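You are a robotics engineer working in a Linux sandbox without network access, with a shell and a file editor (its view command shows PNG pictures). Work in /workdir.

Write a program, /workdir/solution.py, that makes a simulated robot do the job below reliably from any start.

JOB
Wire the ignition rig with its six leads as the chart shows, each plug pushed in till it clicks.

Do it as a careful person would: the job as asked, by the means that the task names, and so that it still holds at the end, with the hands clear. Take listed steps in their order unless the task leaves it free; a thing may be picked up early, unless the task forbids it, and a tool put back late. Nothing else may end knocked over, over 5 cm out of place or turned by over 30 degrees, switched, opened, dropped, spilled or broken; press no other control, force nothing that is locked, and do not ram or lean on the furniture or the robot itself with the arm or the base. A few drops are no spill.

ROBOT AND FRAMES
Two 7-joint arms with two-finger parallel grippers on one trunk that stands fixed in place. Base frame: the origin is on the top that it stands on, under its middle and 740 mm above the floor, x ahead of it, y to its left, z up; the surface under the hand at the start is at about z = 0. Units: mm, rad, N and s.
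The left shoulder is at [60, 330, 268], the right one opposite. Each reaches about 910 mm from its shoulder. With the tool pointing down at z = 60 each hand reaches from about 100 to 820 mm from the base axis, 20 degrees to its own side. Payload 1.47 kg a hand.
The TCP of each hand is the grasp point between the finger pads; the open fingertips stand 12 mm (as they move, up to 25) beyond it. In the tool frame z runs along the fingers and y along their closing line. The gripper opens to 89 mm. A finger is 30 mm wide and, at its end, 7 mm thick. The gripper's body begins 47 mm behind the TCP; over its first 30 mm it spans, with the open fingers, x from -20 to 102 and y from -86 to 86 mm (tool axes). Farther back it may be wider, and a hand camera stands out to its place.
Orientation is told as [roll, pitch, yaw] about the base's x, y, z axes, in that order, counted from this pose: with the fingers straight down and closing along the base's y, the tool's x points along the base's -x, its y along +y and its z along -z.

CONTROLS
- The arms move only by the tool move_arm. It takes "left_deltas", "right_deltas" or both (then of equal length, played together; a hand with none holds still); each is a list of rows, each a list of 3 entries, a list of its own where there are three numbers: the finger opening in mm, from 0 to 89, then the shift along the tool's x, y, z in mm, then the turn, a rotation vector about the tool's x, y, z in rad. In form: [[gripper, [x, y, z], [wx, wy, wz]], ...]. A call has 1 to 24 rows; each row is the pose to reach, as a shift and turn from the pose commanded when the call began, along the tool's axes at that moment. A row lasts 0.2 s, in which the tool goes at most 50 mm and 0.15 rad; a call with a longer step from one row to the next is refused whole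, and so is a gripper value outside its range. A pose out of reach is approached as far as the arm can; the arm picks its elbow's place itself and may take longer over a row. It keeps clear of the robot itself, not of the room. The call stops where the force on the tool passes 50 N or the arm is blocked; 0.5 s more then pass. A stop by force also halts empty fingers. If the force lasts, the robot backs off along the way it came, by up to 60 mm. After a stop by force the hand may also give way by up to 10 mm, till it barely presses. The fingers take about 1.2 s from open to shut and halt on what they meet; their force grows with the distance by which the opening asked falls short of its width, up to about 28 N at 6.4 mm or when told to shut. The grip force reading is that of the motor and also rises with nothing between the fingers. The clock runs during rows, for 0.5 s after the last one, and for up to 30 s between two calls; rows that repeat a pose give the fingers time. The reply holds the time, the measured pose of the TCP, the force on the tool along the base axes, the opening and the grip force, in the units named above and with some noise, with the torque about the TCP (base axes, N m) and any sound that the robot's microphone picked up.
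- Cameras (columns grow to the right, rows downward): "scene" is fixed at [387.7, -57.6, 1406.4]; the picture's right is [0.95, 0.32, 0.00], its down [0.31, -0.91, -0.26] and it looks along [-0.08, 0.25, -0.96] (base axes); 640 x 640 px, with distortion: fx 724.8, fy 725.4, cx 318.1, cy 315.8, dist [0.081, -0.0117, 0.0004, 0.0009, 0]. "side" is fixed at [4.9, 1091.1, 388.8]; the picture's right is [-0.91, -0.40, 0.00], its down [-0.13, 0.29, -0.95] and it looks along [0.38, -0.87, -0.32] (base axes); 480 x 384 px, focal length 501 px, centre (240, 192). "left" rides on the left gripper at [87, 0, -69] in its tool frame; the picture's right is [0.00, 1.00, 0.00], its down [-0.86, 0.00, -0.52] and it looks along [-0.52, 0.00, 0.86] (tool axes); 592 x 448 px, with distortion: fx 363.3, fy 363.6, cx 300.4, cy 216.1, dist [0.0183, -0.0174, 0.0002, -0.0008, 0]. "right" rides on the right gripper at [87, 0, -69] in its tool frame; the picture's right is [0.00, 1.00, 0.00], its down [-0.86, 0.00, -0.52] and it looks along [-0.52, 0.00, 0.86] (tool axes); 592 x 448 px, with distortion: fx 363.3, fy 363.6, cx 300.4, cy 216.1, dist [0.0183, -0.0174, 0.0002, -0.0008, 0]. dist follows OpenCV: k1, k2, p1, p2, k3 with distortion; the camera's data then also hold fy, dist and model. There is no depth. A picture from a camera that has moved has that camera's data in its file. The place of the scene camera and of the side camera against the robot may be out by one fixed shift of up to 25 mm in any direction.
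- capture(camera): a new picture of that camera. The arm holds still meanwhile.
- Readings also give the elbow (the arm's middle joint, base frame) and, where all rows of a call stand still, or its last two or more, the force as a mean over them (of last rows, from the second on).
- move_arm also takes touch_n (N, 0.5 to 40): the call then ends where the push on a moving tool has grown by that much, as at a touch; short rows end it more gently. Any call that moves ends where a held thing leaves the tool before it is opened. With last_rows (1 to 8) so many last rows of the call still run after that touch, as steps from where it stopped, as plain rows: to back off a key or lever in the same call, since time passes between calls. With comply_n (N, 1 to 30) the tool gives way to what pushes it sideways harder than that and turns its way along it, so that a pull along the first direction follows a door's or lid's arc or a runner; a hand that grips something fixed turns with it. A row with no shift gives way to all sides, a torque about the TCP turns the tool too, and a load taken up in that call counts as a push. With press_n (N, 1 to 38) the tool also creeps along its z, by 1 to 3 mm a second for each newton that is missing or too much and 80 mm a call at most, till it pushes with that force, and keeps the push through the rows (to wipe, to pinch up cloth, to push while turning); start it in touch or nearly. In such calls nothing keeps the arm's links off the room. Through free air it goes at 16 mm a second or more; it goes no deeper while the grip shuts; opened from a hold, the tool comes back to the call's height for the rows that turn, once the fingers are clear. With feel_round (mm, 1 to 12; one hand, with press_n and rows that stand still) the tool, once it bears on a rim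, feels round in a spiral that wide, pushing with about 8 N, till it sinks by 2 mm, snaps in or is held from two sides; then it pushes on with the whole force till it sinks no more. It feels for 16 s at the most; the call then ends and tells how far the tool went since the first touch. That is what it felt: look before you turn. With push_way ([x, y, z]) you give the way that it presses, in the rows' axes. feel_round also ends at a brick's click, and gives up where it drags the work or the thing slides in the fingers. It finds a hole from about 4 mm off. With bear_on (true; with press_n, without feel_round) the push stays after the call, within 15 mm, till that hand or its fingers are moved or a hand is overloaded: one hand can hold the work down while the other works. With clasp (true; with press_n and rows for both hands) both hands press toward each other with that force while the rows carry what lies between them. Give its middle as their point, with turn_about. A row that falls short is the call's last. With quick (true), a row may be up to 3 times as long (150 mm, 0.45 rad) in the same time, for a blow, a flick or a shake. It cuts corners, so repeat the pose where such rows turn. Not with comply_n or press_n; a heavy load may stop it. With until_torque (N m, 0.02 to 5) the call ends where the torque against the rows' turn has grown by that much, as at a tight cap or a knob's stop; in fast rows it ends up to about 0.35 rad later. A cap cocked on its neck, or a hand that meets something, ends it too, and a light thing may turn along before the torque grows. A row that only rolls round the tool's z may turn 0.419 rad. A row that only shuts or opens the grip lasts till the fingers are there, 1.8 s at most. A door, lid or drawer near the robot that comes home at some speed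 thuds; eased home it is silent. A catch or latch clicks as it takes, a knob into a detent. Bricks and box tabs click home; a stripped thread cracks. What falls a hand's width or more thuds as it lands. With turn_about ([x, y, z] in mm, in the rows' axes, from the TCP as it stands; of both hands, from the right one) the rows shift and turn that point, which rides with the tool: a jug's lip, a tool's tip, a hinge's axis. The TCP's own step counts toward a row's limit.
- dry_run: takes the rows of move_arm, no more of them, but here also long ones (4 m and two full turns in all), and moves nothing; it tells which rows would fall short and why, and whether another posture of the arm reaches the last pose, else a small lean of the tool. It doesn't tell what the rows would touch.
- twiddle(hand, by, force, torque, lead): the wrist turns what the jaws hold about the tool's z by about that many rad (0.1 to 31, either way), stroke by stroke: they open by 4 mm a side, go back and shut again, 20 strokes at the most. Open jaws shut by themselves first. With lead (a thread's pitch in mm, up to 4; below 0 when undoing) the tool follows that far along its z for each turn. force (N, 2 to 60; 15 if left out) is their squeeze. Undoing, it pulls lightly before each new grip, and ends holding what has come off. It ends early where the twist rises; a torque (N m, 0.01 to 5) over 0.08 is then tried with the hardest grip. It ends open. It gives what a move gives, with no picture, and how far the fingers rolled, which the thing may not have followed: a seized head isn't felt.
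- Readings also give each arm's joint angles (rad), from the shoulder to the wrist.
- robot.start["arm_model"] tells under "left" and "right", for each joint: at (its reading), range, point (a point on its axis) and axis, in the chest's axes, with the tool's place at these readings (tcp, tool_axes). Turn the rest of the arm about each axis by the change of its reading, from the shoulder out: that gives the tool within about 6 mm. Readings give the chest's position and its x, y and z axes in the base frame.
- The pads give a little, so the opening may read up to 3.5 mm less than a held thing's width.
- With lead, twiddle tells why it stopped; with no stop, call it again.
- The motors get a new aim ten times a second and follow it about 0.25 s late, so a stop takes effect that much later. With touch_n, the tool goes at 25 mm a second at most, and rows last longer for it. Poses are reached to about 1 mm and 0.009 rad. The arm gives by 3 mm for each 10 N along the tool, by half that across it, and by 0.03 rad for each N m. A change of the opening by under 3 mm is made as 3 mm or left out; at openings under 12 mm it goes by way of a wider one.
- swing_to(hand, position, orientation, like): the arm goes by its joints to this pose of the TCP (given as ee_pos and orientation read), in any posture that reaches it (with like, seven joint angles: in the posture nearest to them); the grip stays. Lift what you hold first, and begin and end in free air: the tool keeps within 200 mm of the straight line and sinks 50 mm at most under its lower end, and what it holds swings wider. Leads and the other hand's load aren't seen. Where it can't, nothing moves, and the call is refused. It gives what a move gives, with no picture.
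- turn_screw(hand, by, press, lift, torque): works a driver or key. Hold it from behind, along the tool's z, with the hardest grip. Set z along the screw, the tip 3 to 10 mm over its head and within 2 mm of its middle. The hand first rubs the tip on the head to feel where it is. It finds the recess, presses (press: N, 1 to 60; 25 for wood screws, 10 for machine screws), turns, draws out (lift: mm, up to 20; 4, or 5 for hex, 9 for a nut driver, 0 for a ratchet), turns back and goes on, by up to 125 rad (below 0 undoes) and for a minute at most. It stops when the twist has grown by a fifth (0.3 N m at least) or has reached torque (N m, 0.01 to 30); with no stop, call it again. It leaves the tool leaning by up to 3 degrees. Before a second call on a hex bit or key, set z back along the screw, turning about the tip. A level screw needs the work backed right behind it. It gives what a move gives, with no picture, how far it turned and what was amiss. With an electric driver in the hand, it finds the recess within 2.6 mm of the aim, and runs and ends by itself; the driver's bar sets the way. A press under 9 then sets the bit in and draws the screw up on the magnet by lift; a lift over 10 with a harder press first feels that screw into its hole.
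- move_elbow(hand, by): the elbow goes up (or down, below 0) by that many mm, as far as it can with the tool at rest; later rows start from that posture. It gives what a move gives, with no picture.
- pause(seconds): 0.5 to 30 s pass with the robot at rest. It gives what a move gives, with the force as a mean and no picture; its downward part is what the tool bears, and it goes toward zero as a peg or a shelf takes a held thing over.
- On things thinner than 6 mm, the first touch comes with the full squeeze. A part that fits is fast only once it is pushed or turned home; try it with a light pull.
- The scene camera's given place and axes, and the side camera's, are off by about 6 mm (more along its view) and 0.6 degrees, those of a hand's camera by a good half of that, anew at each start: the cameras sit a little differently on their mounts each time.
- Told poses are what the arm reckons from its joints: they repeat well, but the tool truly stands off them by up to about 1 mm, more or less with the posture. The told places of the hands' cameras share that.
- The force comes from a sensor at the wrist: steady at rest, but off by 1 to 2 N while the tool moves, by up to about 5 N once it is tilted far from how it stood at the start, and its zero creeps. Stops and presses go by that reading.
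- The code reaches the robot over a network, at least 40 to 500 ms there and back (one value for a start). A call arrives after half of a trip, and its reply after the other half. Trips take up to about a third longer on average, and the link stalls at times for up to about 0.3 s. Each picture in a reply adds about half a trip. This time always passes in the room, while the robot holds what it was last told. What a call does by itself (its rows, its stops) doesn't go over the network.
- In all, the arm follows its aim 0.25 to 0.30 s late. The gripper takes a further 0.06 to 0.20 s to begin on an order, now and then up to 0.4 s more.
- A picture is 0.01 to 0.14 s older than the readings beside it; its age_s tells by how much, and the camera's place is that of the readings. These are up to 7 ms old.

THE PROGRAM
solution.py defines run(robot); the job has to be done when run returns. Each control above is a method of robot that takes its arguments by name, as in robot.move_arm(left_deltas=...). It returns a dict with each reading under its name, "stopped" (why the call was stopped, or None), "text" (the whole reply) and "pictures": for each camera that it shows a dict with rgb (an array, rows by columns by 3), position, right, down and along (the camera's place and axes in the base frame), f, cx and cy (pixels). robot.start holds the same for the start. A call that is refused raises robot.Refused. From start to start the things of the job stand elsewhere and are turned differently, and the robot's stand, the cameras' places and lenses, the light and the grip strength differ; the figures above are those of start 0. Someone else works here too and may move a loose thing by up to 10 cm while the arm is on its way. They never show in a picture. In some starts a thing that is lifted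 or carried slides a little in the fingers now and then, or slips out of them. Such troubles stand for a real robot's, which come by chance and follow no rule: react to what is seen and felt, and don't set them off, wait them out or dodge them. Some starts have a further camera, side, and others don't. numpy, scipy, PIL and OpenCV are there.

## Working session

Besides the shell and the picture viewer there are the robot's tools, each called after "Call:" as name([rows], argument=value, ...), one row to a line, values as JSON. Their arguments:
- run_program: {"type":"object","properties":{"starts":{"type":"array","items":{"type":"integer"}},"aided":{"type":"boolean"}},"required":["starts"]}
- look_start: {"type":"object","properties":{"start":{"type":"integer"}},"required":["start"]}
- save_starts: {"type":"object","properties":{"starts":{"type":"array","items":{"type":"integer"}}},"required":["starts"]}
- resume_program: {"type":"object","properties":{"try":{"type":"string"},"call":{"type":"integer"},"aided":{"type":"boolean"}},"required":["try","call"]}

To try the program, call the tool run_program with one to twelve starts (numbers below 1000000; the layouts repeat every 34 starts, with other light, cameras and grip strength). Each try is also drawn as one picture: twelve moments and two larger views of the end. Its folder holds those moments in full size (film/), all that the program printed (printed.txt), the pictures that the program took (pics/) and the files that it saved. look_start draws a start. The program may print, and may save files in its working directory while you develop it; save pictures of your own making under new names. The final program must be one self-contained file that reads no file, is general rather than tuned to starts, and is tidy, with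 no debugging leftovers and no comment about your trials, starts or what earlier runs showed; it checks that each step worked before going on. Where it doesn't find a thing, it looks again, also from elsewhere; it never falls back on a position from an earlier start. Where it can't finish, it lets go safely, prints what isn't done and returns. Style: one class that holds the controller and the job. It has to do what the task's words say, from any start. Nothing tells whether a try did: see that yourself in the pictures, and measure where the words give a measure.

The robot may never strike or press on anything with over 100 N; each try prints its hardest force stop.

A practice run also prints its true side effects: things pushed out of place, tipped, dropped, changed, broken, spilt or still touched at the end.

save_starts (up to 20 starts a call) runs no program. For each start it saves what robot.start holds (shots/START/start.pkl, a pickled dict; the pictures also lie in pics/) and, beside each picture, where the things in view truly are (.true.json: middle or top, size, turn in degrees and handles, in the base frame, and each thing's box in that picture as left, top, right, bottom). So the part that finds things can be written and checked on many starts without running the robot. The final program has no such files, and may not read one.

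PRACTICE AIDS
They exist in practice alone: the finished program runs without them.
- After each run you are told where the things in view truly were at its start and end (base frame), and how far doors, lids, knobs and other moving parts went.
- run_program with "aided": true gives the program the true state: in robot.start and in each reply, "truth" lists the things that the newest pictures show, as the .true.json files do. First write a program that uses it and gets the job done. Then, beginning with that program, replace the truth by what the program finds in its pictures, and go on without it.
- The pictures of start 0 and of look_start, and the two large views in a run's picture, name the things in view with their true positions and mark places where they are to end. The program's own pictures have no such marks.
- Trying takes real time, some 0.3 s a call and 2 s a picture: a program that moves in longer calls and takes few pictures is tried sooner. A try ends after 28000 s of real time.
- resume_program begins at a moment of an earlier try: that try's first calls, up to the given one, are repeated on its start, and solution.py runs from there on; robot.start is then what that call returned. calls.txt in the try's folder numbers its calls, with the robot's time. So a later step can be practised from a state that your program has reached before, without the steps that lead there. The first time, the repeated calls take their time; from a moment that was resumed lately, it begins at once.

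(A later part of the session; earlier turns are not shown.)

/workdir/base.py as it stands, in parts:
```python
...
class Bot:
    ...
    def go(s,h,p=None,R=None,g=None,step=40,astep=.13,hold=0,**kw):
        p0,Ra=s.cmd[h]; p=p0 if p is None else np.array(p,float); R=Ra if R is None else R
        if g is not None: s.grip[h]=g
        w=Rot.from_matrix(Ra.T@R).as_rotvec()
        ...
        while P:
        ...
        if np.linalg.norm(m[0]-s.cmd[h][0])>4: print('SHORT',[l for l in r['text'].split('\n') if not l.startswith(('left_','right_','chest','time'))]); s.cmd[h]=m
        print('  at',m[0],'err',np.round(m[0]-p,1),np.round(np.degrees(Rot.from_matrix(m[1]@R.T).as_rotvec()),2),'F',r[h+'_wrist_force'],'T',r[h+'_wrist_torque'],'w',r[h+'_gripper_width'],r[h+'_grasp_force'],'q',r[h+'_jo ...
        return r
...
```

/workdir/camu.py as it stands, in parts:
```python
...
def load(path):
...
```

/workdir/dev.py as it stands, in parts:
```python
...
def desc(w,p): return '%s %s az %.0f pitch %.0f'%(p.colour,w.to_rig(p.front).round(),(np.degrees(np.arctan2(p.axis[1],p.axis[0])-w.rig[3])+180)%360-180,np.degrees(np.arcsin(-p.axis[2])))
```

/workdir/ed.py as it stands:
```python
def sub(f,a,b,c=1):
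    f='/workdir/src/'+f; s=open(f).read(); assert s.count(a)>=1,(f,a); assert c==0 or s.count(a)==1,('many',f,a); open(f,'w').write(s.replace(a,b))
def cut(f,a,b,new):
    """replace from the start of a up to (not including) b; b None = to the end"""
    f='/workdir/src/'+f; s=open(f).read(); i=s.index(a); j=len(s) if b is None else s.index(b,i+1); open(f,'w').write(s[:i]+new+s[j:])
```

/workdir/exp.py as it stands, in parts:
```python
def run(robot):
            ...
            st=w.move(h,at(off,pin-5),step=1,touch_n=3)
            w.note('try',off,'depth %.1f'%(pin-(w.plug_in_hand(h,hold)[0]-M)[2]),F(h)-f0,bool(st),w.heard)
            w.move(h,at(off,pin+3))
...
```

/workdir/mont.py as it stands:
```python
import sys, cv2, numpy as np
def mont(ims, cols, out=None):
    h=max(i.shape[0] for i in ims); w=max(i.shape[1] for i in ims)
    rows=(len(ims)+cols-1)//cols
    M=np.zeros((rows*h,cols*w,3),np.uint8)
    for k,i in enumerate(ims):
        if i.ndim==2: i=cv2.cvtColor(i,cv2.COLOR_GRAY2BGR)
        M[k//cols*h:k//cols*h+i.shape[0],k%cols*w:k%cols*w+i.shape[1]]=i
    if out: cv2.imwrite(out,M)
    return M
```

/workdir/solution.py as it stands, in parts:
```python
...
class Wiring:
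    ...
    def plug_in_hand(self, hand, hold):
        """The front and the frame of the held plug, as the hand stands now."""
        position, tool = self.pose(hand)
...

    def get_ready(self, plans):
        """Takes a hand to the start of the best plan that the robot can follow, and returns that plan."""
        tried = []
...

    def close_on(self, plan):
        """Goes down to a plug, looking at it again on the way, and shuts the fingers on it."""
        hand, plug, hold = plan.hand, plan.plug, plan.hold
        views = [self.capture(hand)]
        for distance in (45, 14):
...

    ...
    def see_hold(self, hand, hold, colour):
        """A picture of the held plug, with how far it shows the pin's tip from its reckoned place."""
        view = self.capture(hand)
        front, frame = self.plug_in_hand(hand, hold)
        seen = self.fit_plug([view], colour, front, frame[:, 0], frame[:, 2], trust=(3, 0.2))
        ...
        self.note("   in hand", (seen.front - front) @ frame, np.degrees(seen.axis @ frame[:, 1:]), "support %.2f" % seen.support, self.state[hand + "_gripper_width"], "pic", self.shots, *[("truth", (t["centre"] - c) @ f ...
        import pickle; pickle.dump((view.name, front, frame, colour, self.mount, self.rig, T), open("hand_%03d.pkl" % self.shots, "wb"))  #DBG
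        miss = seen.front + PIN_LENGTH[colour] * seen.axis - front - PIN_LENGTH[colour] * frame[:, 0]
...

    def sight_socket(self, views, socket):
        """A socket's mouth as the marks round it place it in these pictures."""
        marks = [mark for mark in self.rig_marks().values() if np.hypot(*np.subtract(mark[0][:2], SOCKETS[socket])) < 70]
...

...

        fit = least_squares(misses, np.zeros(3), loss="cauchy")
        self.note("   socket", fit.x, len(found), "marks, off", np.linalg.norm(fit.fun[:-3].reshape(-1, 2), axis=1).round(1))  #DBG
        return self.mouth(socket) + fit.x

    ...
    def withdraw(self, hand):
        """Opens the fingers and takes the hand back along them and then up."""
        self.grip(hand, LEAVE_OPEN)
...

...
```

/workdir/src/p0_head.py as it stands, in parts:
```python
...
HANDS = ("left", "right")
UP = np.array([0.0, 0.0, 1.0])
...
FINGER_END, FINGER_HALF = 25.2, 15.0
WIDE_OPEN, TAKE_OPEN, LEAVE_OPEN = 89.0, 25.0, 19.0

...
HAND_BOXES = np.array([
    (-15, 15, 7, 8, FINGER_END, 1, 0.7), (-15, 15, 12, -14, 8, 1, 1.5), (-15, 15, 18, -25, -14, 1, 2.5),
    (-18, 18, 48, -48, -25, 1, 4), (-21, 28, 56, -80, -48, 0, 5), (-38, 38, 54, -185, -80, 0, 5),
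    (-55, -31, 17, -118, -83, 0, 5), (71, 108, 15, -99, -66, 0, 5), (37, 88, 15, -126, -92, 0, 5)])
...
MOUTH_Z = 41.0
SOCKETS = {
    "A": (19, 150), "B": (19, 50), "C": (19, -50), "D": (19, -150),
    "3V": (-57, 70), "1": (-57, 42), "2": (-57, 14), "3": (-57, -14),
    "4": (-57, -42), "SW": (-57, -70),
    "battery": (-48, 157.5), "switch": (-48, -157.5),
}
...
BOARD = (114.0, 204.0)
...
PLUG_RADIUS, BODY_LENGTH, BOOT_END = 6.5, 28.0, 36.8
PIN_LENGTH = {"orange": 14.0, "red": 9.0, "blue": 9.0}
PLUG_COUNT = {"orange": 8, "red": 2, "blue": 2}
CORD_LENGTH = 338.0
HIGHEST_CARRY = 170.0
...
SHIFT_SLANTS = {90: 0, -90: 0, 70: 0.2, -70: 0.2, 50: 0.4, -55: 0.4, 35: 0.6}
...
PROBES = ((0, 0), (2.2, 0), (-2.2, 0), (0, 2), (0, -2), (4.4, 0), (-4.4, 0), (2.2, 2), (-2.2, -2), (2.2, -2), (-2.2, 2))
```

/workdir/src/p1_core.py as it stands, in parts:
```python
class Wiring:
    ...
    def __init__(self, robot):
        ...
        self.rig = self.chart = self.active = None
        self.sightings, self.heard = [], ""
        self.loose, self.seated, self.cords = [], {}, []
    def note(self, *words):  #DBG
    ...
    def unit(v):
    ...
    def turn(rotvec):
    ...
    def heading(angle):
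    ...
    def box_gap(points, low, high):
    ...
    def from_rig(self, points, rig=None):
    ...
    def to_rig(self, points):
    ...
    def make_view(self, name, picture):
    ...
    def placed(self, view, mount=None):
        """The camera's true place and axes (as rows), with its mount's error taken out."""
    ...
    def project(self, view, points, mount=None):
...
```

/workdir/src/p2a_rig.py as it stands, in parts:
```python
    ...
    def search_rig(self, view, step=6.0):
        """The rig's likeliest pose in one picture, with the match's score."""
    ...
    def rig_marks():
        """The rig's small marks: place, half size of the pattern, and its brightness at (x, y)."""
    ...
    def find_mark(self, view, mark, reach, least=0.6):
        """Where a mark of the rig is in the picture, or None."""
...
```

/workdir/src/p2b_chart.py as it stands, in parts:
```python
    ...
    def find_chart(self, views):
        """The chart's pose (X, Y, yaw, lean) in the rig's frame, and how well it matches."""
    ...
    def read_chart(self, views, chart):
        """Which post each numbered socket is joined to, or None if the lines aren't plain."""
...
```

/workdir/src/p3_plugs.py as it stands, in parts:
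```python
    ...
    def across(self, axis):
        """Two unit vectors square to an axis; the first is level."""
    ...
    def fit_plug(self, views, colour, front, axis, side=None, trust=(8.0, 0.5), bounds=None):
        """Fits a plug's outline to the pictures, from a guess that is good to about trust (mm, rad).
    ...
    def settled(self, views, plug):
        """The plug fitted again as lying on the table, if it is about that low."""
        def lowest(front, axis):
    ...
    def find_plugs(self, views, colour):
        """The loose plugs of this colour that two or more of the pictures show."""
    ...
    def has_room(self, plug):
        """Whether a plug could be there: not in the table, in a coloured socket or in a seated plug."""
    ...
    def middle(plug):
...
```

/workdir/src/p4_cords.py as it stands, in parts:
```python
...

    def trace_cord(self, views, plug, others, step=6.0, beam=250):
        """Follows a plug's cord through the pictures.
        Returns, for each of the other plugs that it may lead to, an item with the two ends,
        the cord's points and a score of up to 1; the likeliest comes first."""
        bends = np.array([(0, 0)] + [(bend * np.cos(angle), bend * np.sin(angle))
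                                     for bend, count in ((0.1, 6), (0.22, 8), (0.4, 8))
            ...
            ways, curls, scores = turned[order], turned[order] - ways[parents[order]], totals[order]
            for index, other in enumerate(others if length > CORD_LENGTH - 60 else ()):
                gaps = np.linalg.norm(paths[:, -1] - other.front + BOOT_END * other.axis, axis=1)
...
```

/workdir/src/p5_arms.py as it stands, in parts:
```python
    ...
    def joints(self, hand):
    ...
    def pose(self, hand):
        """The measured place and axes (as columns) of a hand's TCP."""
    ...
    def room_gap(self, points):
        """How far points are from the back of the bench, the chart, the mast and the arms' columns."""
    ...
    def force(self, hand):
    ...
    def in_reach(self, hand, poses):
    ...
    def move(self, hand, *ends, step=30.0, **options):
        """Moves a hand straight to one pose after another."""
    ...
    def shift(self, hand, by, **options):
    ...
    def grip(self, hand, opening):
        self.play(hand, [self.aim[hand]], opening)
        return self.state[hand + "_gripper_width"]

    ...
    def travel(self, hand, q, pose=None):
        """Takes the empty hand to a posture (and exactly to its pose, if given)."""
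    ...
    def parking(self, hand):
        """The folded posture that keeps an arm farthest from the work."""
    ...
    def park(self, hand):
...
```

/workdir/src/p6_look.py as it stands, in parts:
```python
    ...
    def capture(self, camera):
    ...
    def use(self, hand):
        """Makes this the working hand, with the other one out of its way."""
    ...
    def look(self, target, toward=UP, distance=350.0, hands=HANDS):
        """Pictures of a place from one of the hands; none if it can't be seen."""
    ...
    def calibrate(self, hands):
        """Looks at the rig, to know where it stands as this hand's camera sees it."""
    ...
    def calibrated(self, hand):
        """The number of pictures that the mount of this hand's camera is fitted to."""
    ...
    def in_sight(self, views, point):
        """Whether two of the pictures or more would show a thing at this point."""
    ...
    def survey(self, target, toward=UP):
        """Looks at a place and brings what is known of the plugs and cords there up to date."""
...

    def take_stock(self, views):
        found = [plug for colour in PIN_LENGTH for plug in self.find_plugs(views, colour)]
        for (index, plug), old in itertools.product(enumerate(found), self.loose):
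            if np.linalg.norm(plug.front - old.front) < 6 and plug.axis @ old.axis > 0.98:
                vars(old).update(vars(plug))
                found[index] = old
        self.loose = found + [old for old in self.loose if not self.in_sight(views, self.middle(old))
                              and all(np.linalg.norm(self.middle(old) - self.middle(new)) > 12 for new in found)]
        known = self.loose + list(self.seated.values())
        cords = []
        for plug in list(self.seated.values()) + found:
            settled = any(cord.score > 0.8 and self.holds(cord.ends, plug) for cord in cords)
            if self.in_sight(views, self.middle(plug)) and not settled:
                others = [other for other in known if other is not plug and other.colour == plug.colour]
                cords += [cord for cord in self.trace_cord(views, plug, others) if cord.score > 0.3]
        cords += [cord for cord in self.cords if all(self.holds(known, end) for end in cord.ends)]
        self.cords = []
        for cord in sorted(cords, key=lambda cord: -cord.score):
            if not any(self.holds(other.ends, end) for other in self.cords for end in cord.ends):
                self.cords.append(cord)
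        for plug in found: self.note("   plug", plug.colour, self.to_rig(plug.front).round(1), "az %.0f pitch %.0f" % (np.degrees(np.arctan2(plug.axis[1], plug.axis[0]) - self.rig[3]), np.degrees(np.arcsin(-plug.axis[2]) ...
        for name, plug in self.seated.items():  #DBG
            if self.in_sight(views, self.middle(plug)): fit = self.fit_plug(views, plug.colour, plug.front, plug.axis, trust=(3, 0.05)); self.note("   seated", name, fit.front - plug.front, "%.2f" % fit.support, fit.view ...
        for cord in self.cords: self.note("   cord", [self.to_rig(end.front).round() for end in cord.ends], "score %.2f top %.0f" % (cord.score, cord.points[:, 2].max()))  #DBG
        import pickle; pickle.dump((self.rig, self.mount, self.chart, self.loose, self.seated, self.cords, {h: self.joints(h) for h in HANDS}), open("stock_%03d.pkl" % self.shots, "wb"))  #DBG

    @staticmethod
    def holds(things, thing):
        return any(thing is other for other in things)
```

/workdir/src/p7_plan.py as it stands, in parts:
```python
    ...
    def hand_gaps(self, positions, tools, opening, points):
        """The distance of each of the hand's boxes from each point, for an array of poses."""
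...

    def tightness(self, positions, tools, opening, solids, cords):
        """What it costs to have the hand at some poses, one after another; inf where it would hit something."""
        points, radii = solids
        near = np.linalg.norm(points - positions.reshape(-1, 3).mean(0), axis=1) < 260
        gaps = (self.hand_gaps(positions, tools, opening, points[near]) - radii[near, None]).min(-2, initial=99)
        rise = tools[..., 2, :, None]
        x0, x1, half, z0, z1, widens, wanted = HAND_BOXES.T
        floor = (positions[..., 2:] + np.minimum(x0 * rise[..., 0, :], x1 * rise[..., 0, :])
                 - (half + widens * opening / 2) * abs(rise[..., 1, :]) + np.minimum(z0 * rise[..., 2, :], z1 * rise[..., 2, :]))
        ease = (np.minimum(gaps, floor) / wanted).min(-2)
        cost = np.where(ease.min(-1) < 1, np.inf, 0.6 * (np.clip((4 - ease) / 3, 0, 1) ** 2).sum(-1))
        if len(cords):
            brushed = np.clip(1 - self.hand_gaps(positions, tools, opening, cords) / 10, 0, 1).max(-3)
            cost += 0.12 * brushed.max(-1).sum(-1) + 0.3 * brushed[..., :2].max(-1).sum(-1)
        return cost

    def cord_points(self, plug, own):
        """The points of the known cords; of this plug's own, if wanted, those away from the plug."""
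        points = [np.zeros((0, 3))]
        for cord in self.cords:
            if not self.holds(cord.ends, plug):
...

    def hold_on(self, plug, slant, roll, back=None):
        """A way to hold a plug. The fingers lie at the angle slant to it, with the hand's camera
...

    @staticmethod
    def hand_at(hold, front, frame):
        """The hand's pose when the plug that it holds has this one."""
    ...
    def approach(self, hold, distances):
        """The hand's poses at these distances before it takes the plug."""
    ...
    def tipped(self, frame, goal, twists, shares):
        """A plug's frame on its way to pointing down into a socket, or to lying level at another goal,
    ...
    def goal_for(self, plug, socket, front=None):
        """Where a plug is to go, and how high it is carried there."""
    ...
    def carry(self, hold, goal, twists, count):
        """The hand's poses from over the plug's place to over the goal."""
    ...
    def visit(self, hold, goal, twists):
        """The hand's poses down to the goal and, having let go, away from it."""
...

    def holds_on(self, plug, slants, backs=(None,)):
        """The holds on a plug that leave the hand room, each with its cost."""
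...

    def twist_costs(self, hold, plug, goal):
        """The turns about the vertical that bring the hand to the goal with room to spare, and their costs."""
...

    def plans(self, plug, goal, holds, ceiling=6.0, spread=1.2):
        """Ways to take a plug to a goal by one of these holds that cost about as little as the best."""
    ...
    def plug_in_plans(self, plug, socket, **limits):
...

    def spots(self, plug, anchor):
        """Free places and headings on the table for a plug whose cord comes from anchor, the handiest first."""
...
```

```bash
cd /workdir; cat > /tmp/e2.py <<'E'
from ed import *
# ---- plan
cut('p7_plan.py','    def tightness(','    def cord_points','''    def tightness(self, positions, tools, opening, solids, cords):
        """What it costs to have the hand at some poses, one after another; inf where it would hit something."""
        points, radii = solids
        near = np.linalg.norm(points - positions.reshape(-1, 3).mean(0), axis=1) < 260
        gaps = (self.hand_gaps(positions, tools, opening, points[near]) - radii[near, None]).min(-2, initial=99)
        x0, x1, half, z0, z1, widens, wanted = HAND_BOXES.T
        rise_x, rise_y, rise_z = np.moveaxis(tools[..., 2, :, None], -2, 0)
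        floor = (positions[..., 2:] + np.minimum(x0 * rise_x, x1 * rise_x) + np.minimum(z0 * rise_z, z1 * rise_z)
                 - (half + widens * opening / 2) * abs(rise_y))
        ease = (np.minimum(gaps, floor) / wanted).min(-2)
        cost = np.where(ease.min(-1) < 1, np.inf, 0.6 * (np.clip((4 - ease) / 3, 0, 1) ** 2).sum(-1))
        if len(cords):
            brushed = np.clip(1 - self.hand_gaps(positions, tools, opening, cords) / 10, 0, 1).max(-3)
            cost += 1.5 * np.log1p(0.08 * brushed.max(-1).sum(-1) + 0.2 * brushed[..., :2].max(-1).sum(-1))
        for position, tool in self.failures:
            alike = (np.linalg.norm(positions - position, axis=-1) < 20) & ((tools * tool).sum((-1, -2)) > 2.9)
            cost += 1.2 * alike.any(-1)
        return cost

''')
cut('p7_plan.py','    def hold_on(','    @staticmethod\n    def hand_at','''    def hold_on(self, plug, slant, top, back=None):
        """A way to hold a plug. The hand leans to the side top, with the fingers at the angle slant to the
        plug and with its camera on top if that is positive; their ends begin back behind the plug's front.

        Its frame has the plug's axis and that side as its first columns;
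        tool and tcp are the hand's axes and place in that frame."""
        top = self.unit(top - (top @ plug.axis) * plug.axis)
        sine, cosine, sign = np.sin(abs(slant)), np.cos(slant), np.sign(slant)
        x, z = sign * np.array([sine, cosine, 0]), np.array([cosine, -sine, 0])
        tool = np.column_stack([x, np.cross(z, x), z])
        back = back or max(21.5, 2 * FINGER_HALF * sine + 3.0)
        corners = plug.front - back * plug.axis + np.outer([0, 2 * FINGER_HALF], sine * plug.axis + cosine * top)
        depth = np.clip(corners[:, 2].min() - 0.9, 4.5, 7.5)
        return Item(slant=slant, back=back, on_cord=back > BOOT_END, front=plug.front, tool=tool,
                    frame=np.column_stack([plug.axis, top, np.cross(plug.axis, top)]),
                    tcp=np.array([-back, -depth, 0]) - tool @ [-sign * FINGER_HALF, 0, FINGER_END])

''')
cut('p7_plan.py','    def holds_on(','    def twist_costs','''    def holds_on(self, plug, slants, backs=(None,), stand_in=None):
        """The holds on a plug (or on a stand-in for it) that leave the hand room, each with its cost."""
        solids, cords, holds = self.solids(plug), self.cord_points(plug, stand_in is None), []
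        plug = stand_in or plug
        side, top = self.across(plug.axis)
        rolls = [0.0] if self.middle(plug)[2] < 10 else np.radians(np.arange(-180, 180, 22.5))
        for (slant, dislike), roll in itertools.product(slants.items(), rolls):
            for rank, back in enumerate(backs):
                hold = self.hold_on(plug, np.radians(slant), np.cos(roll) * top + np.sin(roll) * side, back)
                positions, tools = self.approach(hold, np.array([0, 12, 30, 60]))
                hold.cost = dislike + 0.4 * rank + abs(tools[0, 2, 1])
                hold.cost += self.tightness(positions, tools, TAKE_OPEN, solids, cords) if tools[0, 2, 2] < -0.4 else np.inf
                if np.isfinite(hold.cost):
                    holds.append(hold)
                    break
        return sorted(holds, key=lambda hold: hold.cost)[:10]

    def cord_holds(self, plug):
        """Holds on a plug's cord, as if that ran on straight to the plug."""
        holds = []
        for index in (5, 9, 13, 17):
            point, behind = plug.tail[index], BOOT_END + index * CORD_STEP
            axis = self.unit((plug.tail[index - 2] - plug.tail[index + 2]) * [1, 1, 0])
            stand_in = Item(front=np.r_[point[:2], max(point[2], PLUG_RADIUS)] + behind * axis, axis=axis)
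            holds += self.holds_on(plug, dict.fromkeys((90, -90), index / 10), [behind + FINGER_HALF], stand_in)[:4]
        return sorted(holds, key=lambda hold: hold.cost)

''')
sub('p7_plan.py','def plans(self, plug, goal, holds, ceiling=6.0, spread=1.2):','def plans(self, plug, goal, holds, ceiling=9.0, spread=1.2):')
cut('p7_plan.py','    def spots(',None,'''    def spots(self, plug):
        """Free places and headings on the table for a plug, within reach of its cord; the handiest first."""
        places = self.from_rig(list(itertools.product(range(-240, 161, 40), range(-400, 401, 40), [0])))
        places[:, 2] = PLUG_RADIUS
        fronts, axes = np.repeat(places, 12, 0), np.tile(self.heading(np.arange(12) * np.pi / 6), (len(places), 1))
        bodies = fronts[:, None] + np.array([10, -15, -40])[:, None] * axes[:, None]
        board = self.box_gap(self.to_rig(bodies)[..., :2], -np.array(BOARD), BOARD).min(1)
        free = (board > 25) & (self.room_gap(bodies).min(1) > 80)
        for model in self.models.values():
            free &= np.linalg.norm((fronts - model.points[0])[:, :2], axis=1) > 230
        for other in self.loose:
            free &= (other is plug) | (np.linalg.norm(bodies - self.middle(other), axis=-1).min(1) > 42)
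        fellow = self.fellow(plug)
        tied = self.holds(self.seated.values(), fellow)
        reach = (bodies[:, 2] - (fellow.front - BOOT_END * fellow.axis if fellow else plug.tail[-1])) * [1, 1, 0]
        length = np.linalg.norm(reach, axis=1)
        bend = np.arccos(np.clip((self.unit(reach) * axes).sum(1), -1, 1))
        cost = (np.linalg.norm(fronts - plug.front, axis=1) / 200 + 0.5 * bend ** 2 + 0.2 * (1 - axes @ plug.axis)
                + np.maximum(190 - length, 0) / 80 + np.maximum(90 - board, 0) / 60)
        free &= (length < (250 if tied else 330)) & (bend < 1.9) & (np.linalg.norm(fronts - plug.front, axis=1) > 30)
        return [Item(front=fronts[i], axis=axes[i], cost=cost[i]) for i in np.argsort(cost) if free[i]]

    def shift_plans(self, plug, socket, holds):
        """Ways to lay a plug elsewhere by one of these holds, so that it can be taken to its socket from there."""
        plans, tried, loose, cords, best = [], [], self.loose, self.cords, 12.0
        for spot in self.spots(plug) if holds else ():
            if len(tried) == (12 if plans else 60):
                break
            if any(np.linalg.norm(spot.front - other.front) < 60 and spot.axis @ other.axis > 0.8 for other in tried):
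                continue
            tried.append(spot)
            goal = self.goal_for(plug, None, spot.front + 2 * UP)
            goal.axis = spot.axis
            ways = self.plans(plug, goal, holds, ceiling=best - spot.cost, spread=0.6)
            if not ways:
                continue
            self.loose = [other for other in loose if other is not plug]
            self.cords = [cord for cord in cords if not self.holds(cord.ends, plug)]
            onward = self.plug_in_plans(spot, socket, ceiling=best - spot.cost, spread=0)
            self.loose, self.cords = loose, cords
            for way in ways if onward else ():
                way.cost += spot.cost + min(plan.cost for plan in onward)
                plans.append(way)
                best = min(best, way.cost)
            if len(tried) > 12 and plans:
                break
        return plans

    def choices(self, plugs, socket):
        """Sets of plans to be tried in turn: easy ones that plug one of these plugs in,
        then hard ones and ones that lay it better first, and last ones that move it by its cord."""
        direct = [plan for plug in plugs for plan in self.plug_in_plans(plug, socket)]
        yield [plan for plan in direct if plan.cost < 3]
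        yield [plan for plan in direct if plan.cost >= 3] + [
            plan for plug in plugs
            for plan in self.shift_plans(plug, socket, self.holds_on(plug, SHIFT_SLANTS, (None, 22, 14)))]
        yield [plan for plug in plugs for plan in self.shift_plans(plug, socket, self.cord_holds(plug))]
''')
sub('p0_head.py','CORD_LENGTH = 338.0','CORD_LENGTH, CORD_STEP = 338.0, 6.0')
sub('p1_core.py','self.sightings, self.heard = [], ""','self.sightings, self.failures, self.heard, self.circuit = [], [], "", {}')
sub('p4_cords.py','def trace_cord(self, views, plug, others, step=6.0, beam=250):','def trace_cord(self, views, plug, others, step=CORD_STEP, beam=250):')
sub('p4_cords.py','''the likeliest comes first."""''','''the likeliest comes first.
        The plug keeps the first stretch of its cord as its tail."""''')
sub('p4_cords.py','''            for index, other in enumerate(others if''','''            if paths.shape[1] == 24:
                plug.tail = paths[0]
            for index, other in enumerate(others if''')
cut('p6_look.py','    def take_stock(','        for plug in found: self.note','''    def take_stock(self, views):
        """Finds the loose plugs and the cords in these pictures; what they can't show stays as it was known."""
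        found = [plug for colour in PIN_LENGTH for plug in self.find_plugs(views, colour)
                 if self.in_sight(views, self.middle(plug))]
        for (index, plug), old in itertools.product(enumerate(found), self.loose):
            if plug.colour == old.colour and np.linalg.norm(plug.front - old.front) < 6 and plug.axis @ old.axis > 0.98:
                vars(old).update(vars(plug))
                found[index] = old
        self.loose = found + [old for old in self.loose if not self.in_sight(views, self.middle(old))
                              and all(np.linalg.norm(self.middle(old) - self.middle(new)) > 12 for new in found)]
        joined = [(plug, self.seated[self.circuit[socket]]) for socket, plug in self.seated.items()
                  if self.circuit[socket] in self.seated]
        ends = [plug for socket, plug in self.seated.items() if self.circuit[socket] not in self.seated]
        cords = [cord for plug, other in joined if self.in_sight(views, self.middle(plug))
                 for cord in self.trace_cord(views, plug, [other])]
        for plug in ends + found:
            if self.in_sight(views, self.middle(plug)):
                others = [other for other in self.loose + ends if other is not plug and other.colour == plug.colour]
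                cords += self.trace_cord(views, plug, others)
        for cord in self.cords:
            cord.score *= 0.8 if any(self.in_sight(views, self.middle(end)) for end in cord.ends) else 1
        known = self.loose + list(self.seated.values())
        cords += [cord for cord in self.cords if all(self.holds(known, end) for end in cord.ends)]
        self.cords = []
        for cord in sorted(cords, key=lambda cord: -cord.score):
            if cord.score > 0.3 and not any(self.holds(other.ends, end) for other in self.cords for end in cord.ends):
                self.cords.append(cord)
''')
sub('p6_look.py','{h: self.joints(h) for h in HANDS})','{h: self.joints(h) for h in HANDS}, self.circuit, self.failures)')
E
python /tmp/e2.py
cat > src/p8_hand.py <<'E'

    # ------------------------------------------------- taking and plugging in

    def plug_in_hand(self, hand, hold):
        """The front and the frame of the held plug, as the hand stands now."""
        position, tool = self.pose(hand)
        frame = tool @ hold.tool.T
        return position - frame @ hold.tcp, frame

    def get_ready(self, plans):
        """Takes a hand to the start of the best plan that the robot can follow, and returns that plan."""
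        plans, trips = sorted(plans, key=lambda plan: plan.cost), 0
        while plans and trips < 6:
            hand, hold, q = plans[0].hand, plans[0].hold, plans[0].q
            alike = [plan for plan in plans if plan.hand == hand and plan.hold is hold and abs(plan.q - q).max() < 0.3]
            plans = [plan for plan in plans if not self.holds(alike, plan)]
            plan = alike[0]; self.note("plan", hand, plan.plug.colour, self.to_rig(plan.plug.front).round(), "to", plan.goal.socket or self.to_rig(plan.goal.front).round(), "slant %.0f lean %.0f twist %.0f back %.0f height %.0f cost %.1f (hold %.1f)" % (*np.degrees([hold.slant, np.arcsin(hold.frame[2, 2]), plan.twist]), hold.back, plan.goal.height, plan.cost, hold.cost))  #DBG
            if not self.use(hand) or not (self.calibrated(hand) or self.calibrate([hand])):
                trips += 1
                continue
            if self.opening[hand] != TAKE_OPEN:
                self.grip(hand, TAKE_OPEN)
            arrived = self.travel(hand, q, self.approach(hold, 100))
            trips += 1 if arrived else 0.4
            for plan in alike if arrived else ():
                path = [self.approach(hold, distance) for distance in (50, 0, 40)]
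                path += list(zip(*self.carry(hold, plan.goal, plan.twist, 12)))
                if self.in_reach(hand, path + list(zip(*self.visit(hold, plan.goal, plan.twist)))):
                    return plan
        return None

    def close_on(self, plan):
        """Goes down to a plug, looking at it again on the way, and shuts the fingers on it.

        Returns the hold as it came out, or None."""
        hand, plug, hold = plan.hand, plan.plug, plan.hold
        views = [self.capture(hand)]
        for distance in (45, 14):
            if self.move(hand, self.approach(hold, distance), step=15, touch_n=8):
                return None
            if not hold.on_cord:
                views.append(self.capture(hand))
                seen = self.settled(views, self.fit_plug(views, plug.colour, plug.front, plug.axis, trust=(3, 0.15)))
                self.note("   seen", distance, (seen.front - plug.front) @ hold.frame, np.degrees(seen.axis @ hold.frame[:, 1:]), "support %.2f" % seen.support, seen.views, "pic", self.shots)  #DBG
                if seen.support < 0.45 or np.linalg.norm(seen.front - plan.plug.front) > 8:
                    return None
                plug, hold = seen, self.hold_on(seen, hold.slant, hold.frame[:, 1], hold.back)
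        self.move(hand, self.approach(hold, 14))
        self.move(hand, self.approach(hold, 0), step=2.5, touch_n=5)
        self.note("   at plug", self.pose(hand)[0] - self.approach(hold, 0)[0], self.force(hand))  #DBG
        position = self.pose(hand)[0]
        if np.linalg.norm(position - self.approach(hold, 0)[0]) > 3:
            return None
        hold.tcp = (position - hold.front) @ hold.frame * [1, 1, 0]
        self.grip(hand, 0.0)
        self.note("   width", self.state[hand + "_gripper_width"], self.state[hand + "_grasp_force"])  #DBG
        return hold if self.gripping(hand, hold) else None

    def gripping(self, hand, hold):
        low, high = (1.5, 7) if hold.on_cord else (10.5, 15.5)
        return low < self.state[hand + "_gripper_width"] < high

    def see_hold(self, hand, hold, colour):
        """A picture of the held plug, with how far it shows the pin's tip from its reckoned place.

        If the plug has plainly slid in the fingers, the hold is set to match."""
        view, pin = self.capture(hand), PIN_LENGTH[colour]
        front, frame = self.plug_in_hand(hand, hold)
        seen = max((self.fit_plug([view], colour, front + slide * frame[:, 0], frame[:, 0], frame[:, 2], (3, 0.2))
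                    for slide in (0, 4, -4)), key=lambda fit: fit.support - 0.02 * np.linalg.norm(fit.front - front))
        T = [t for t in self.truth if "plug" in t["name"]]; c = front + frame[:, 0] * (PIN_LENGTH[colour] - BOOT_END) / 2; T = sorted(T, key=lambda t: np.linalg.norm(t["centre"] - c))[:1]  #DBG
        self.note("   in hand", (seen.front - front) @ frame, np.degrees(seen.axis @ frame[:, 1:]), "support %.2f" % seen.support, self.state[hand + "_gripper_width"], "pic", self.shots, *[("truth", (t["centre"] - c) @ frame, t.get("tilt"), round(float(np.degrees(np.arccos(-frame[2, 0]))))) for t in T])  #DBG
        import pickle; pickle.dump((view.name, front, frame, colour, self.mount, self.rig, T), open("hand_%03d.pkl" % self.shots, "wb"))  #DBG
        miss, tilt = seen.front + pin * seen.axis - front - pin * frame[:, 0], np.cross(frame[:, 0], seen.axis)
        sight = self.unit(front - self.placed(view)[0])
        miss -= (miss @ sight) * sight
        view.miss = miss @ frame if seen.support > 0.5 else np.zeros(3)
        if seen.support > 0.55 and (np.linalg.norm(miss) > 2.5 or np.linalg.norm(tilt) > 0.12):
            position, tool = self.pose(hand)
            frame = self.turn(tilt) @ frame
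            hold.tool, hold.tcp, view.miss = frame.T @ tool, (position - seen.front) @ frame, np.zeros(3)
            self.note("   SLID")  #DBG
        return view

    def sight_socket(self, views, socket):
        """A socket's mouth as the marks round it place it in these pictures."""
        marks = [mark for mark in self.rig_marks().values()
                 if np.hypot(*np.subtract(mark[0][:2], SOCKETS[socket])) < 70]
        found = [(view, self.from_rig(mark[0]), self.find_mark(view, mark, 4)) for view in views for mark in marks]
        found = [sighting for sighting in found if sighting[2] is not None]

        def misses(shift):
            errors = [self.project(view, place + shift) - pixel for view, place, pixel in found]
            return np.concatenate(errors + [shift / 1.2])

        fit = least_squares(misses, np.zeros(3), loss="cauchy")
        self.note("   socket", fit.x, len(found), "marks, off", np.linalg.norm(fit.fun[:-3].reshape(-1, 2), axis=1).round(1))  #DBG
        return self.mouth(socket) + fit.x

    def press(self, hand, rest, limit, lowest):
        """Pushes down in steps, giving way sideways, till a click, a force of limit or the TCP's height lowest."""
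        for _ in range(24):
            push = self.force(hand) - rest
            if "snap" in self.heard or push[2] > limit or self.pose(hand)[0][2] < lowest:
                break
            self.shift(hand, np.r_[np.clip(0.1 * push[:2], -0.6, 0.6), -1.5])
            self.note("   press", "%.1f" % (self.pose(hand)[0][2] - lowest), self.force(hand) - rest)  #DBG

    def feel_hole(self, hand, hold, pin, mouth, frame):
        """Sets the pin down at one place after another till it sinks; returns the force at rest, or None."""
        def over(offset, height):
            return self.hand_at(hold, mouth + frame[:, 1:] @ offset + height * UP, frame)

        def depth():
            return pin + mouth[2] - self.plug_in_hand(hand, hold)[0][2]

        for offset in PROBES:
            self.move(hand, over(offset, pin + 3.5))
            rest = self.force(hand)
            self.move(hand, over(offset, 1), step=1, touch_n=7)
            self.note("   probe", offset, "depth %.1f" % depth(), (self.force(hand) - rest) @ frame)  #DBG
            if 1.2 < depth() < 3:
                self.press(hand, rest, 11, over(offset, pin - 3)[0][2])
            if not self.gripping(hand, hold):
                break
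            if depth() > 2.6 or "snap" in self.heard:
                return rest
            self.shift(hand, UP * (3.5 + depth()))
        return None

    def push_shoulder(self, hand, hold, pin, rest):
        """Pushes a plug that stands in its socket home with the fingers' corners on its shoulder.

        That takes more force than the grip on its sides can give."""
        front, tool = self.plug_in_hand(hand, hold)[0], self.aim[hand][1]
        corner = tool @ [np.sign(hold.slant) * FINGER_HALF, 0, FINGER_END]
        over = np.r_[front[:2], self.rig[2] + MOUTH_Z + BODY_LENGTH] - corner
        self.grip(hand, LEAVE_OPEN)
        self.move(hand, (over + pin * UP, tool), step=6, touch_n=6)
        self.grip(hand, BOOT_OPEN)
        self.note("   shoulder width", self.state[hand + "_gripper_width"], self.force(hand) - rest)  #DBG
        self.move(hand, (over, tool), step=1, touch_n=10)
        self.note("   shoulder at %.1f" % (self.pose(hand)[0] - over)[2], self.state[hand + "_gripper_width"], self.force(hand) - rest)  #DBG
        self.press(hand, rest, 36, over[2] - 5)
        self.note("   shoulder end %.1f" % (self.pose(hand)[0] - over)[2], self.state[hand + "_gripper_width"], self.force(hand) - rest)  #DBG
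        self.capture(hand)  #DBG

    def plug_in(self, plan, hold):
        """Takes the held plug down into its socket; tells whether it clicked."""
        hand, colour, socket = plan.hand, plan.plug.colour, plan.goal.socket
        pin, frame = PIN_LENGTH[colour], self.tipped(hold.frame, plan.goal, plan.twist, 1.0)
        views = [self.see_hold(hand, hold, colour)]
        for height in (45, 8):
            hover = self.hand_at(hold, self.mouth(socket) + (pin + height) * UP, frame)
            if self.move(hand, hover, step=10, touch_n=6) and self.pose(hand)[0][2] > hover[0][2] + 5:
                return False
            if not self.gripping(hand, hold):
                return False
            views.append(self.see_hold(hand, hold, colour))
        mouth = self.sight_socket(views, socket) - frame @ views[-1].miss * [1, 1, 0]
        self.heard = self.heard.replace("snap", "")
        rest = self.feel_hole(hand, hold, pin, mouth, frame)
        if rest is not None:
            self.press(hand, rest, 20, self.hand_at(hold, mouth + UP, frame)[0][2])
            self.move(hand, self.pose(hand))
            if "snap" not in self.heard:
                self.push_shoulder(hand, hold, pin, rest)
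                self.move(hand, self.pose(hand))
        return "snap" in self.heard

    def lay_down(self, plan, hold):
        """Lowers the held plug to its new place on the table."""
        frame = self.tipped(hold.frame, plan.goal, plan.twist, 1.0)
        return not self.move(plan.hand, self.hand_at(hold, plan.goal.front + 12 * UP, frame), step=10, touch_n=6) and (
            self.move(plan.hand, self.hand_at(hold, plan.goal.front, frame), step=3, touch_n=4) or True)

    def withdraw(self, hand):
        """Opens the fingers and takes the hand back along them and then up."""
        self.grip(hand, LEAVE_OPEN)
        position, tool = self.aim[hand]
        back = position - 30 * tool[:, 2]
        self.move(hand, (back, tool), (back + max(170 - back[2], 40) * UP, tool), step=10, touch_n=6)

    def carry_out(self, plan):
        """Takes a plug to its goal, or else puts it back; returns the place to look at next."""
        hand, socket = plan.hand, plan.goal.socket
        hold = self.close_on(plan)
        if hold is None:
            self.failures.append(self.approach(plan.hold, 0))
            self.grip(hand, TAKE_OPEN)
            self.move(hand, self.approach(plan.hold, 100))
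            return plan.plug.front
        way = [self.approach(hold, 40)] + list(zip(*self.carry(hold, plan.goal, plan.twist, 12)))
        done = not self.move(hand, *way, step=15) and self.gripping(hand, hold)
        done = done and (self.plug_in(plan, hold) if socket else self.lay_down(plan, hold))
        self.note("RESULT", socket, bool(done), self.state[hand + "_gripper_width"])  #DBG
        if not done and self.gripping(hand, hold):
            position, tool = self.aim[hand]
            self.failures.append((position, tool))
            here = np.argmin([np.linalg.norm(position - place) + 100 * np.linalg.norm(tool - axes) for place, axes in way])
            self.shift(hand, UP * max(way[here][0][2] - position[2], 0), step=10)
            if not self.move(hand, *way[here::-1], step=15):
                self.move(hand, self.approach(hold, 2), step=5, touch_n=4)
        place, fellow = self.pose(hand)[0], self.fellow(plan.plug)
        self.withdraw(hand)
        self.loose = [plug for plug in self.loose if plug is not plan.plug]
        if done and socket:
            self.seated[socket] = Item(colour=plan.plug.colour, front=self.mouth(socket), axis=-UP)
        other = fellow.front if fellow else plan.plug.front
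        return (place + (plan.plug.front if done and socket and self.circuit[socket] in self.seated else other)) / 2
E
cat > src/p9_job.py <<'E'

    # ------------------------------------------------------------- the job

    def find_rig(self):
        views = [self.make_view(name, picture) for name, picture in self.robot.start["pictures"].items()]
        self.rig = max((self.search_rig(view) for view in views), key=lambda found: found[0])[1]
        self.parked = {hand: self.parking(hand) for hand in HANDS}
        return self.calibrate(HANDS)

    def wires(self):
        """The chart's wires as (colour, socket, socket), or None if it can't be read."""
        for y, rise in ((0, 1.0), (70, 0.7), (-70, 0.7), (0, 1.6)):
            views = self.look(self.from_rig([240, y, 135]), self.from_rig([-1, 0, rise]) - self.rig[:3], 420)
            for i in range(len(views)):
                score, chart = self.find_chart(views[i:] + views[:i])
                posts = self.read_chart(views, chart) if score > 0.6 else None
                self.note("chart", score, chart, posts)  #DBG
                if posts:
                    self.chart = chart
                    return [("orange", post, number) for number, post in sorted(posts.items())] + [
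                        ("red", "battery", "3V"), ("blue", "switch", "SW")]
        return None

    def fellow(self, plug):
        """The plug at the other end of this one's cord, if that is known."""
        for cord in self.cords:
            if self.holds(cord.ends, plug):
                return cord.ends[cord.ends[0] is plug]
        return None

    def candidates(self, wire, anywhere=False):
        """The loose plugs that may go into the wire's next socket."""
        colour, *sockets = wire
        plugs = [plug for plug in self.loose if plug.colour == colour]
        begun = [self.seated[socket] for socket in sockets if socket in self.seated]
        if colour != "orange":
            return plugs
        if not begun:
            return [plug for plug in plugs if self.holds(plugs, self.fellow(plug))
                    and (anywhere or self.to_rig(plug.front)[1] * SOCKETS[sockets[0]][1] > 0)]
        single = [plug for plug in plugs if self.fellow(plug) is None]
        count = len(plugs) + sum(plug.colour == colour for plug in self.seated.values())
        if len(single) == 1 and count == PLUG_COUNT[colour] and self.fellow(begun[0]) is None:
            return single
        return [plug for plug in plugs if self.fellow(plug) is begun[0]]

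    def search(self, wire):
        """Looks round the rig, at the wire's end of it first, till it finds a plug for the wire."""
        side = np.sign(SOCKETS[wire[1]][1])
        places = [(60, 310), (-130, 260), (0, 160), (170, 260), (-190, 130), (-60, 460), (150, 460), (0, 0),
                  (60, -310), (-130, -260), (-280, 300), (-220, 0), (0, -160), (170, -260)]
        for x, y in places if wire[0] == "orange" else [places[1], places[0]] + places[2:]:
            if self.candidates(wire):
                return self.candidates(wire)
            self.survey(self.from_rig([x, side * y, 0]))
        return self.candidates(wire, anywhere=True)

    def wire_up(self, wire):
        """Plugs both ends of a lead in, as far as it can."""
        for _ in range(10):
            empty = [socket for socket in wire[1:] if socket not in self.seated]
            plugs = self.search(wire) if empty else []
            plan = next(filter(None, map(self.get_ready, self.choices(plugs, empty[0]))), None) if plugs else None
            if plan is None:
                if empty: self.note("NO PLAN", wire, len(plugs))  #DBG
                break
            self.survey(self.carry_out(plan) * [1, 1, 0.5])

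    def inspect(self):
        """Looks at the seated plugs from the side, and strikes off those that aren't home any more."""
        heard, self.heard = self.heard, ""
        fits = {socket: [] for socket in self.seated}
        for y in (110, -110):
            views = self.look(self.from_rig([-20, y, 55]), self.from_rig([-0.5, 0, 1]) - self.rig[:3], 300)
            for socket, plug in self.seated.items():
                if self.in_sight(views, self.middle(plug)):
                    fits[socket] += [self.fit_plug(views, plug.colour, plug.front + rise * UP, -UP, trust=(3, 0.05))
                                     for rise in (0, 5)]
        for socket in fits:
            fit = max(fits[socket], key=lambda fit: fit.support, default=None)
            if fit: self.note("   inspect", socket, fit.front - self.mouth(socket), "%.2f" % fit.support, fit.views)  #DBG
            if fit and "pop" in heard and (fit.support < 0.45 or fit.front[2] > self.mouth(socket)[2] + 2):
                del self.seated[socket]

    def work(self):
        if not self.find_rig():
            return print("Not done: the rig wasn't found.")
        wires = self.wires()
        if wires is None:
            return print("Not done: the chart couldn't be read.")
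        wires.sort(key=lambda wire: (-np.sign(SOCKETS[wire[1]][1]), wire[0] != "orange", abs(SOCKETS[wire[1]][1])))
        self.circuit = {one: other for wire in wires for one, other in itertools.permutations(wire[1:])}
        for _ in range(2):
            for wire in wires:
                self.wire_up(wire)
            self.inspect()
            if len(self.seated) == len(self.circuit):
                break
        for hand in HANDS:
            self.park(hand)
        for colour, first, second in wires:
            if first not in self.seated or second not in self.seated:
                print(f"Not done: the {colour} lead from {first} to {second}.")
E
sed -i 's/^WIDE_OPEN, TAKE_OPEN, LEAVE_OPEN = 89.0, 25.0, 19.0/WIDE_OPEN, TAKE_OPEN, LEAVE_OPEN, BOOT_OPEN = 89.0, 25.0, 19.0, 7.5/' src/p0_head.py
python build.py; python lint.py | tail -30
```

```text
1692 lines
unknown attrs []
unused methods [] unused attrs set()
unused globals []
undefined x top
undefined s top
undefined y top
undefined z top
undefined r top
long lines [185, 579, 769, 787, 903, 1001, 1254, 1285, 1575]
```

```bash
cd /workdir; cat > /tmp/e3.py <<'E'
from ed import *
cut('p8_hand.py','    def lay_down(','    def withdraw','''    def lay_down(self, plan, hold):
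        """Lowers the held plug to its new place on the table; tells whether it got there."""
        position, tool = self.hand_at(hold, plan.goal.front, self.tipped(hold.frame, plan.goal, plan.twist, 1.0))
        if not self.move(plan.hand, (position + 12 * UP, tool), step=10, touch_n=6):
            self.move(plan.hand, (position, tool), step=3, touch_n=4)
        return self.pose(plan.hand)[0][2] < position[2] + 15

''')
E
python /tmp/e3.py
cat >> dev.py <<'E'
_restore=restore
def restore(run,n,k):
    w=_restore(run,n,k); d=pickle.load(open(f'/workdir/runs/{run}_start{n}/stock_{k:03d}.pkl','rb'))
    w.circuit={a:b for p in (('B','1'),('A','2'),('D','3'),('C','4'),('battery','3V'),('switch','SW')) for a,b in (p,p[::-1])}
    if len(d)>7: w.failures=d[8]
    for p in w.loose:
        if not hasattr(p,'tail'):
            p.tail=p.front-(BOOT_END+6*np.arange(24))[:,None]*p.axis
            for c in w.cords:
                if w.holds(c.ends,p): p.tail=(c.points if c.ends[0] is p else c.points[::-1])[:24]
    return w
def pdesc(w,x): return '%s %s slant %.0f lean %.0f back %.0f twist %.0f to %s cost %.1f'%(x.hand,w.to_rig(x.plug.front).round(),np.degrees(x.hold.slant),np.degrees(np.arcsin(x.hold.frame[2,2])),x.hold.back,np.degrees(x.twist),x.goal.socket or desc(w,Item(colour='',front=x.goal.front,axis=x.goal.axis)),x.cost)
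E
cat > t_np.py <<'E'
from dev import *
run=sys.argv[1]
for n in map(int,sys.argv[2:]):
    stocks=sorted(glob.glob(f'runs/{run}_start{n}/stock*'))
    L=open(f'runs/{run}_start{n}/printed.txt').read().split('\n')
    cnt=0; 
    for i,l in enumerate(L):
        if re.match(r' *[\d.]+    (plug|seated|cord) ',l) and not re.match(r' *[\d.]+    (plug|seated|cord) ',L[i-1]): cnt+=1
        if 'NO PLAN' in l:
            wire=eval(l.split('NO PLAN')[1].split(')')[0]+')'); k=int(stocks[cnt-1][-7:-4]); w=restore(run,n,k)
            so=[s for s in wire[1:] if s not in w.seated][0]
            w.loose=[p for p in w.loose if w.has_room(p) and not (run=='008' and p.axis[2]<-0.9)]
            print(n,k,wire,so,[desc(w,p) for p in w.candidates(wire)]); t=time.time()
            for P in w.choices(w.candidates(wire),so):
                print('   ',len(P),'%.1fs'%(time.time()-t),[pdesc(w,x) for x in sorted(P,key=lambda p:p.cost)[:1]]); t=time.time()
E
python t_np.py 008 16 31 > /tmp/a.txt & python t_np.py 008 0 5 > /tmp/b.txt; wait; cat /tmp/a.txt /tmp/b.txt
```

```text
16 20 ('orange', 'B', '1') 1 ['orange [ 73. 233.   6.] az 45 pitch 16']
    0 0.0s []
    10 1.3s ['right [ 73. 233.   6.] slant 70 lean 22 back 31 twist -7 to  [ 80. 320.   9.] az 45 pitch -0 cost 3.8']
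    0 0.0s []
16 31 ('orange', 'A', '2') 2 ['orange [ 90. 255.   7.] az 103 pitch 10']
    0 0.0s []
    0 0.0s []
    0 1.4s []
16 42 ('red', 'battery', '3V') 3V []
    0 0.0s []
    0 0.0s []
    0 0.0s []
16 111 ('blue', 'switch', 'SW') SW ['blue [ -82. -258.    7.] az -54 pitch 0']
    0 0.0s []
    7 4.8s ['right [ -82. -258.    7.] slant 90 lean 0 back 33 twist -52 to  [-160. -360.    9.] az -105 pitch -0 cost 5.6']
    75 8.0s ['right [ -82. -258.    7.] slant 90 lean 0 back 130 twist -46 to  [-160. -360.    9.] az -105 pitch -0 cost 7.2']
31 131 ('red', 'battery', '3V') 3V ['red [-98. 231.   6.] az 93 pitch 23']
    0 0.1s []
    13 7.9s ['left [-98. 231.   6.] slant 70 lean 0 back 22 twist -3 to  [ -0. 400.   9.] az 89 pitch -0 cost 7.2']
    0 0.1s []
31 145 ('orange', 'C', '4') 4 ['orange [ 208. -217.    7.] az -20 pitch 0']
    0 0.4s []
    0 4.0s []
    0 1.1s []
31 145 ('orange', 'D', '3') D ['orange [ -32. -252.    7.] az 63 pitch 0', 'orange [   6. -271.    7.] az 63 pitch 0']
    4 1.5s ['left [   6. -271.    7.] slant 45 lean 0 back 24 twist -90 to D cost 2.3']
    85 13.8s ['left [   6. -271.    7.] slant 45 lean 0 back 24 twist -80 to D cost 3.1']
    65 7.5s ['left [   6. -271.    7.] slant -90 lean 0 back 82 twist -64 to  [ 160. -360.    9.] az -1 pitch -0 cost 4.1']
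0 20 ('orange', 'B', '1') 1 ['orange [ 53. 306.   7.] az 103 pitch 0']
    0 0.2s []
    10 0.4s ['left [ 53. 306.   7.] slant -90 lean 0 back 33 twist -44 to  [ 80. 320.   9.] az 60 pitch -0 cost 2.9']
    3 0.3s ['left [ 53. 306.   7.] slant -90 lean -0 back 82 twist -44 to  [ 80. 320.   9.] az 60 pitch -0 cost 3.4']
0 64 ('red', 'battery', '3V') 3V ['red [-129.   98.    7.] az -151 pitch 32']
    0 0.2s []
    0 2.1s []
    8 4.2s ['left [-129.   98.    7.] slant -90 lean 45 back 154 twist -89 to  [-40. 400.   9.] az 120 pitch -0 cost 6.4']
0 100 ('orange', 'D', '3') 3 ['orange [  32. -280.    7.] az -32 pitch 0']
    0 0.4s []
    24 3.4s ['left [  32. -280.    7.] slant 90 lean 0 back 33 twist 1 to  [  40. -360.    9.] az -30 pitch -0 cost 2.5']
    30 4.3s ['left [  32. -280.    7.] slant 90 lean 0 back 82 twist 4 to  [  40. -360.    9.] az -30 pitch -0 cost 3.0']
0 142 ('blue', 'switch', 'SW') SW ['blue [-110. -241.    7.] az 44 pitch 0']
    0 0.8s []
    31 5.3s ['left [-110. -241.    7.] slant -90 lean 0 back 33 twist -44 to  [  80. -320.    9.] az -0 pitch -0 cost 3.8']
    21 3.9s ['left [-110. -241.    7.] slant -90 lean -0 back 82 twist 70 to  [-200. -320.    9.] az 180 pitch -0 cost 3.4']
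5 146 ('blue', 'switch', 'SW') switch ['blue [-148. -156.    7.] az 102 pitch 0', 'blue [-187. -164.   10.] az 98 pitch -6']
    0 0.5s []
    12 6.3s ['left [-187. -164.   10.] slant 70 lean -0 back 31 twist -113 to  [ 120. -320.    9.] az -15 pitch -0 cost 5.2']
    24 15.8s ['left [-148. -156.    7.] slant 90 lean 0 back 82 twist -118 to  [ 120. -320.    9.] az -15 pitch -0 cost 5.4']
```

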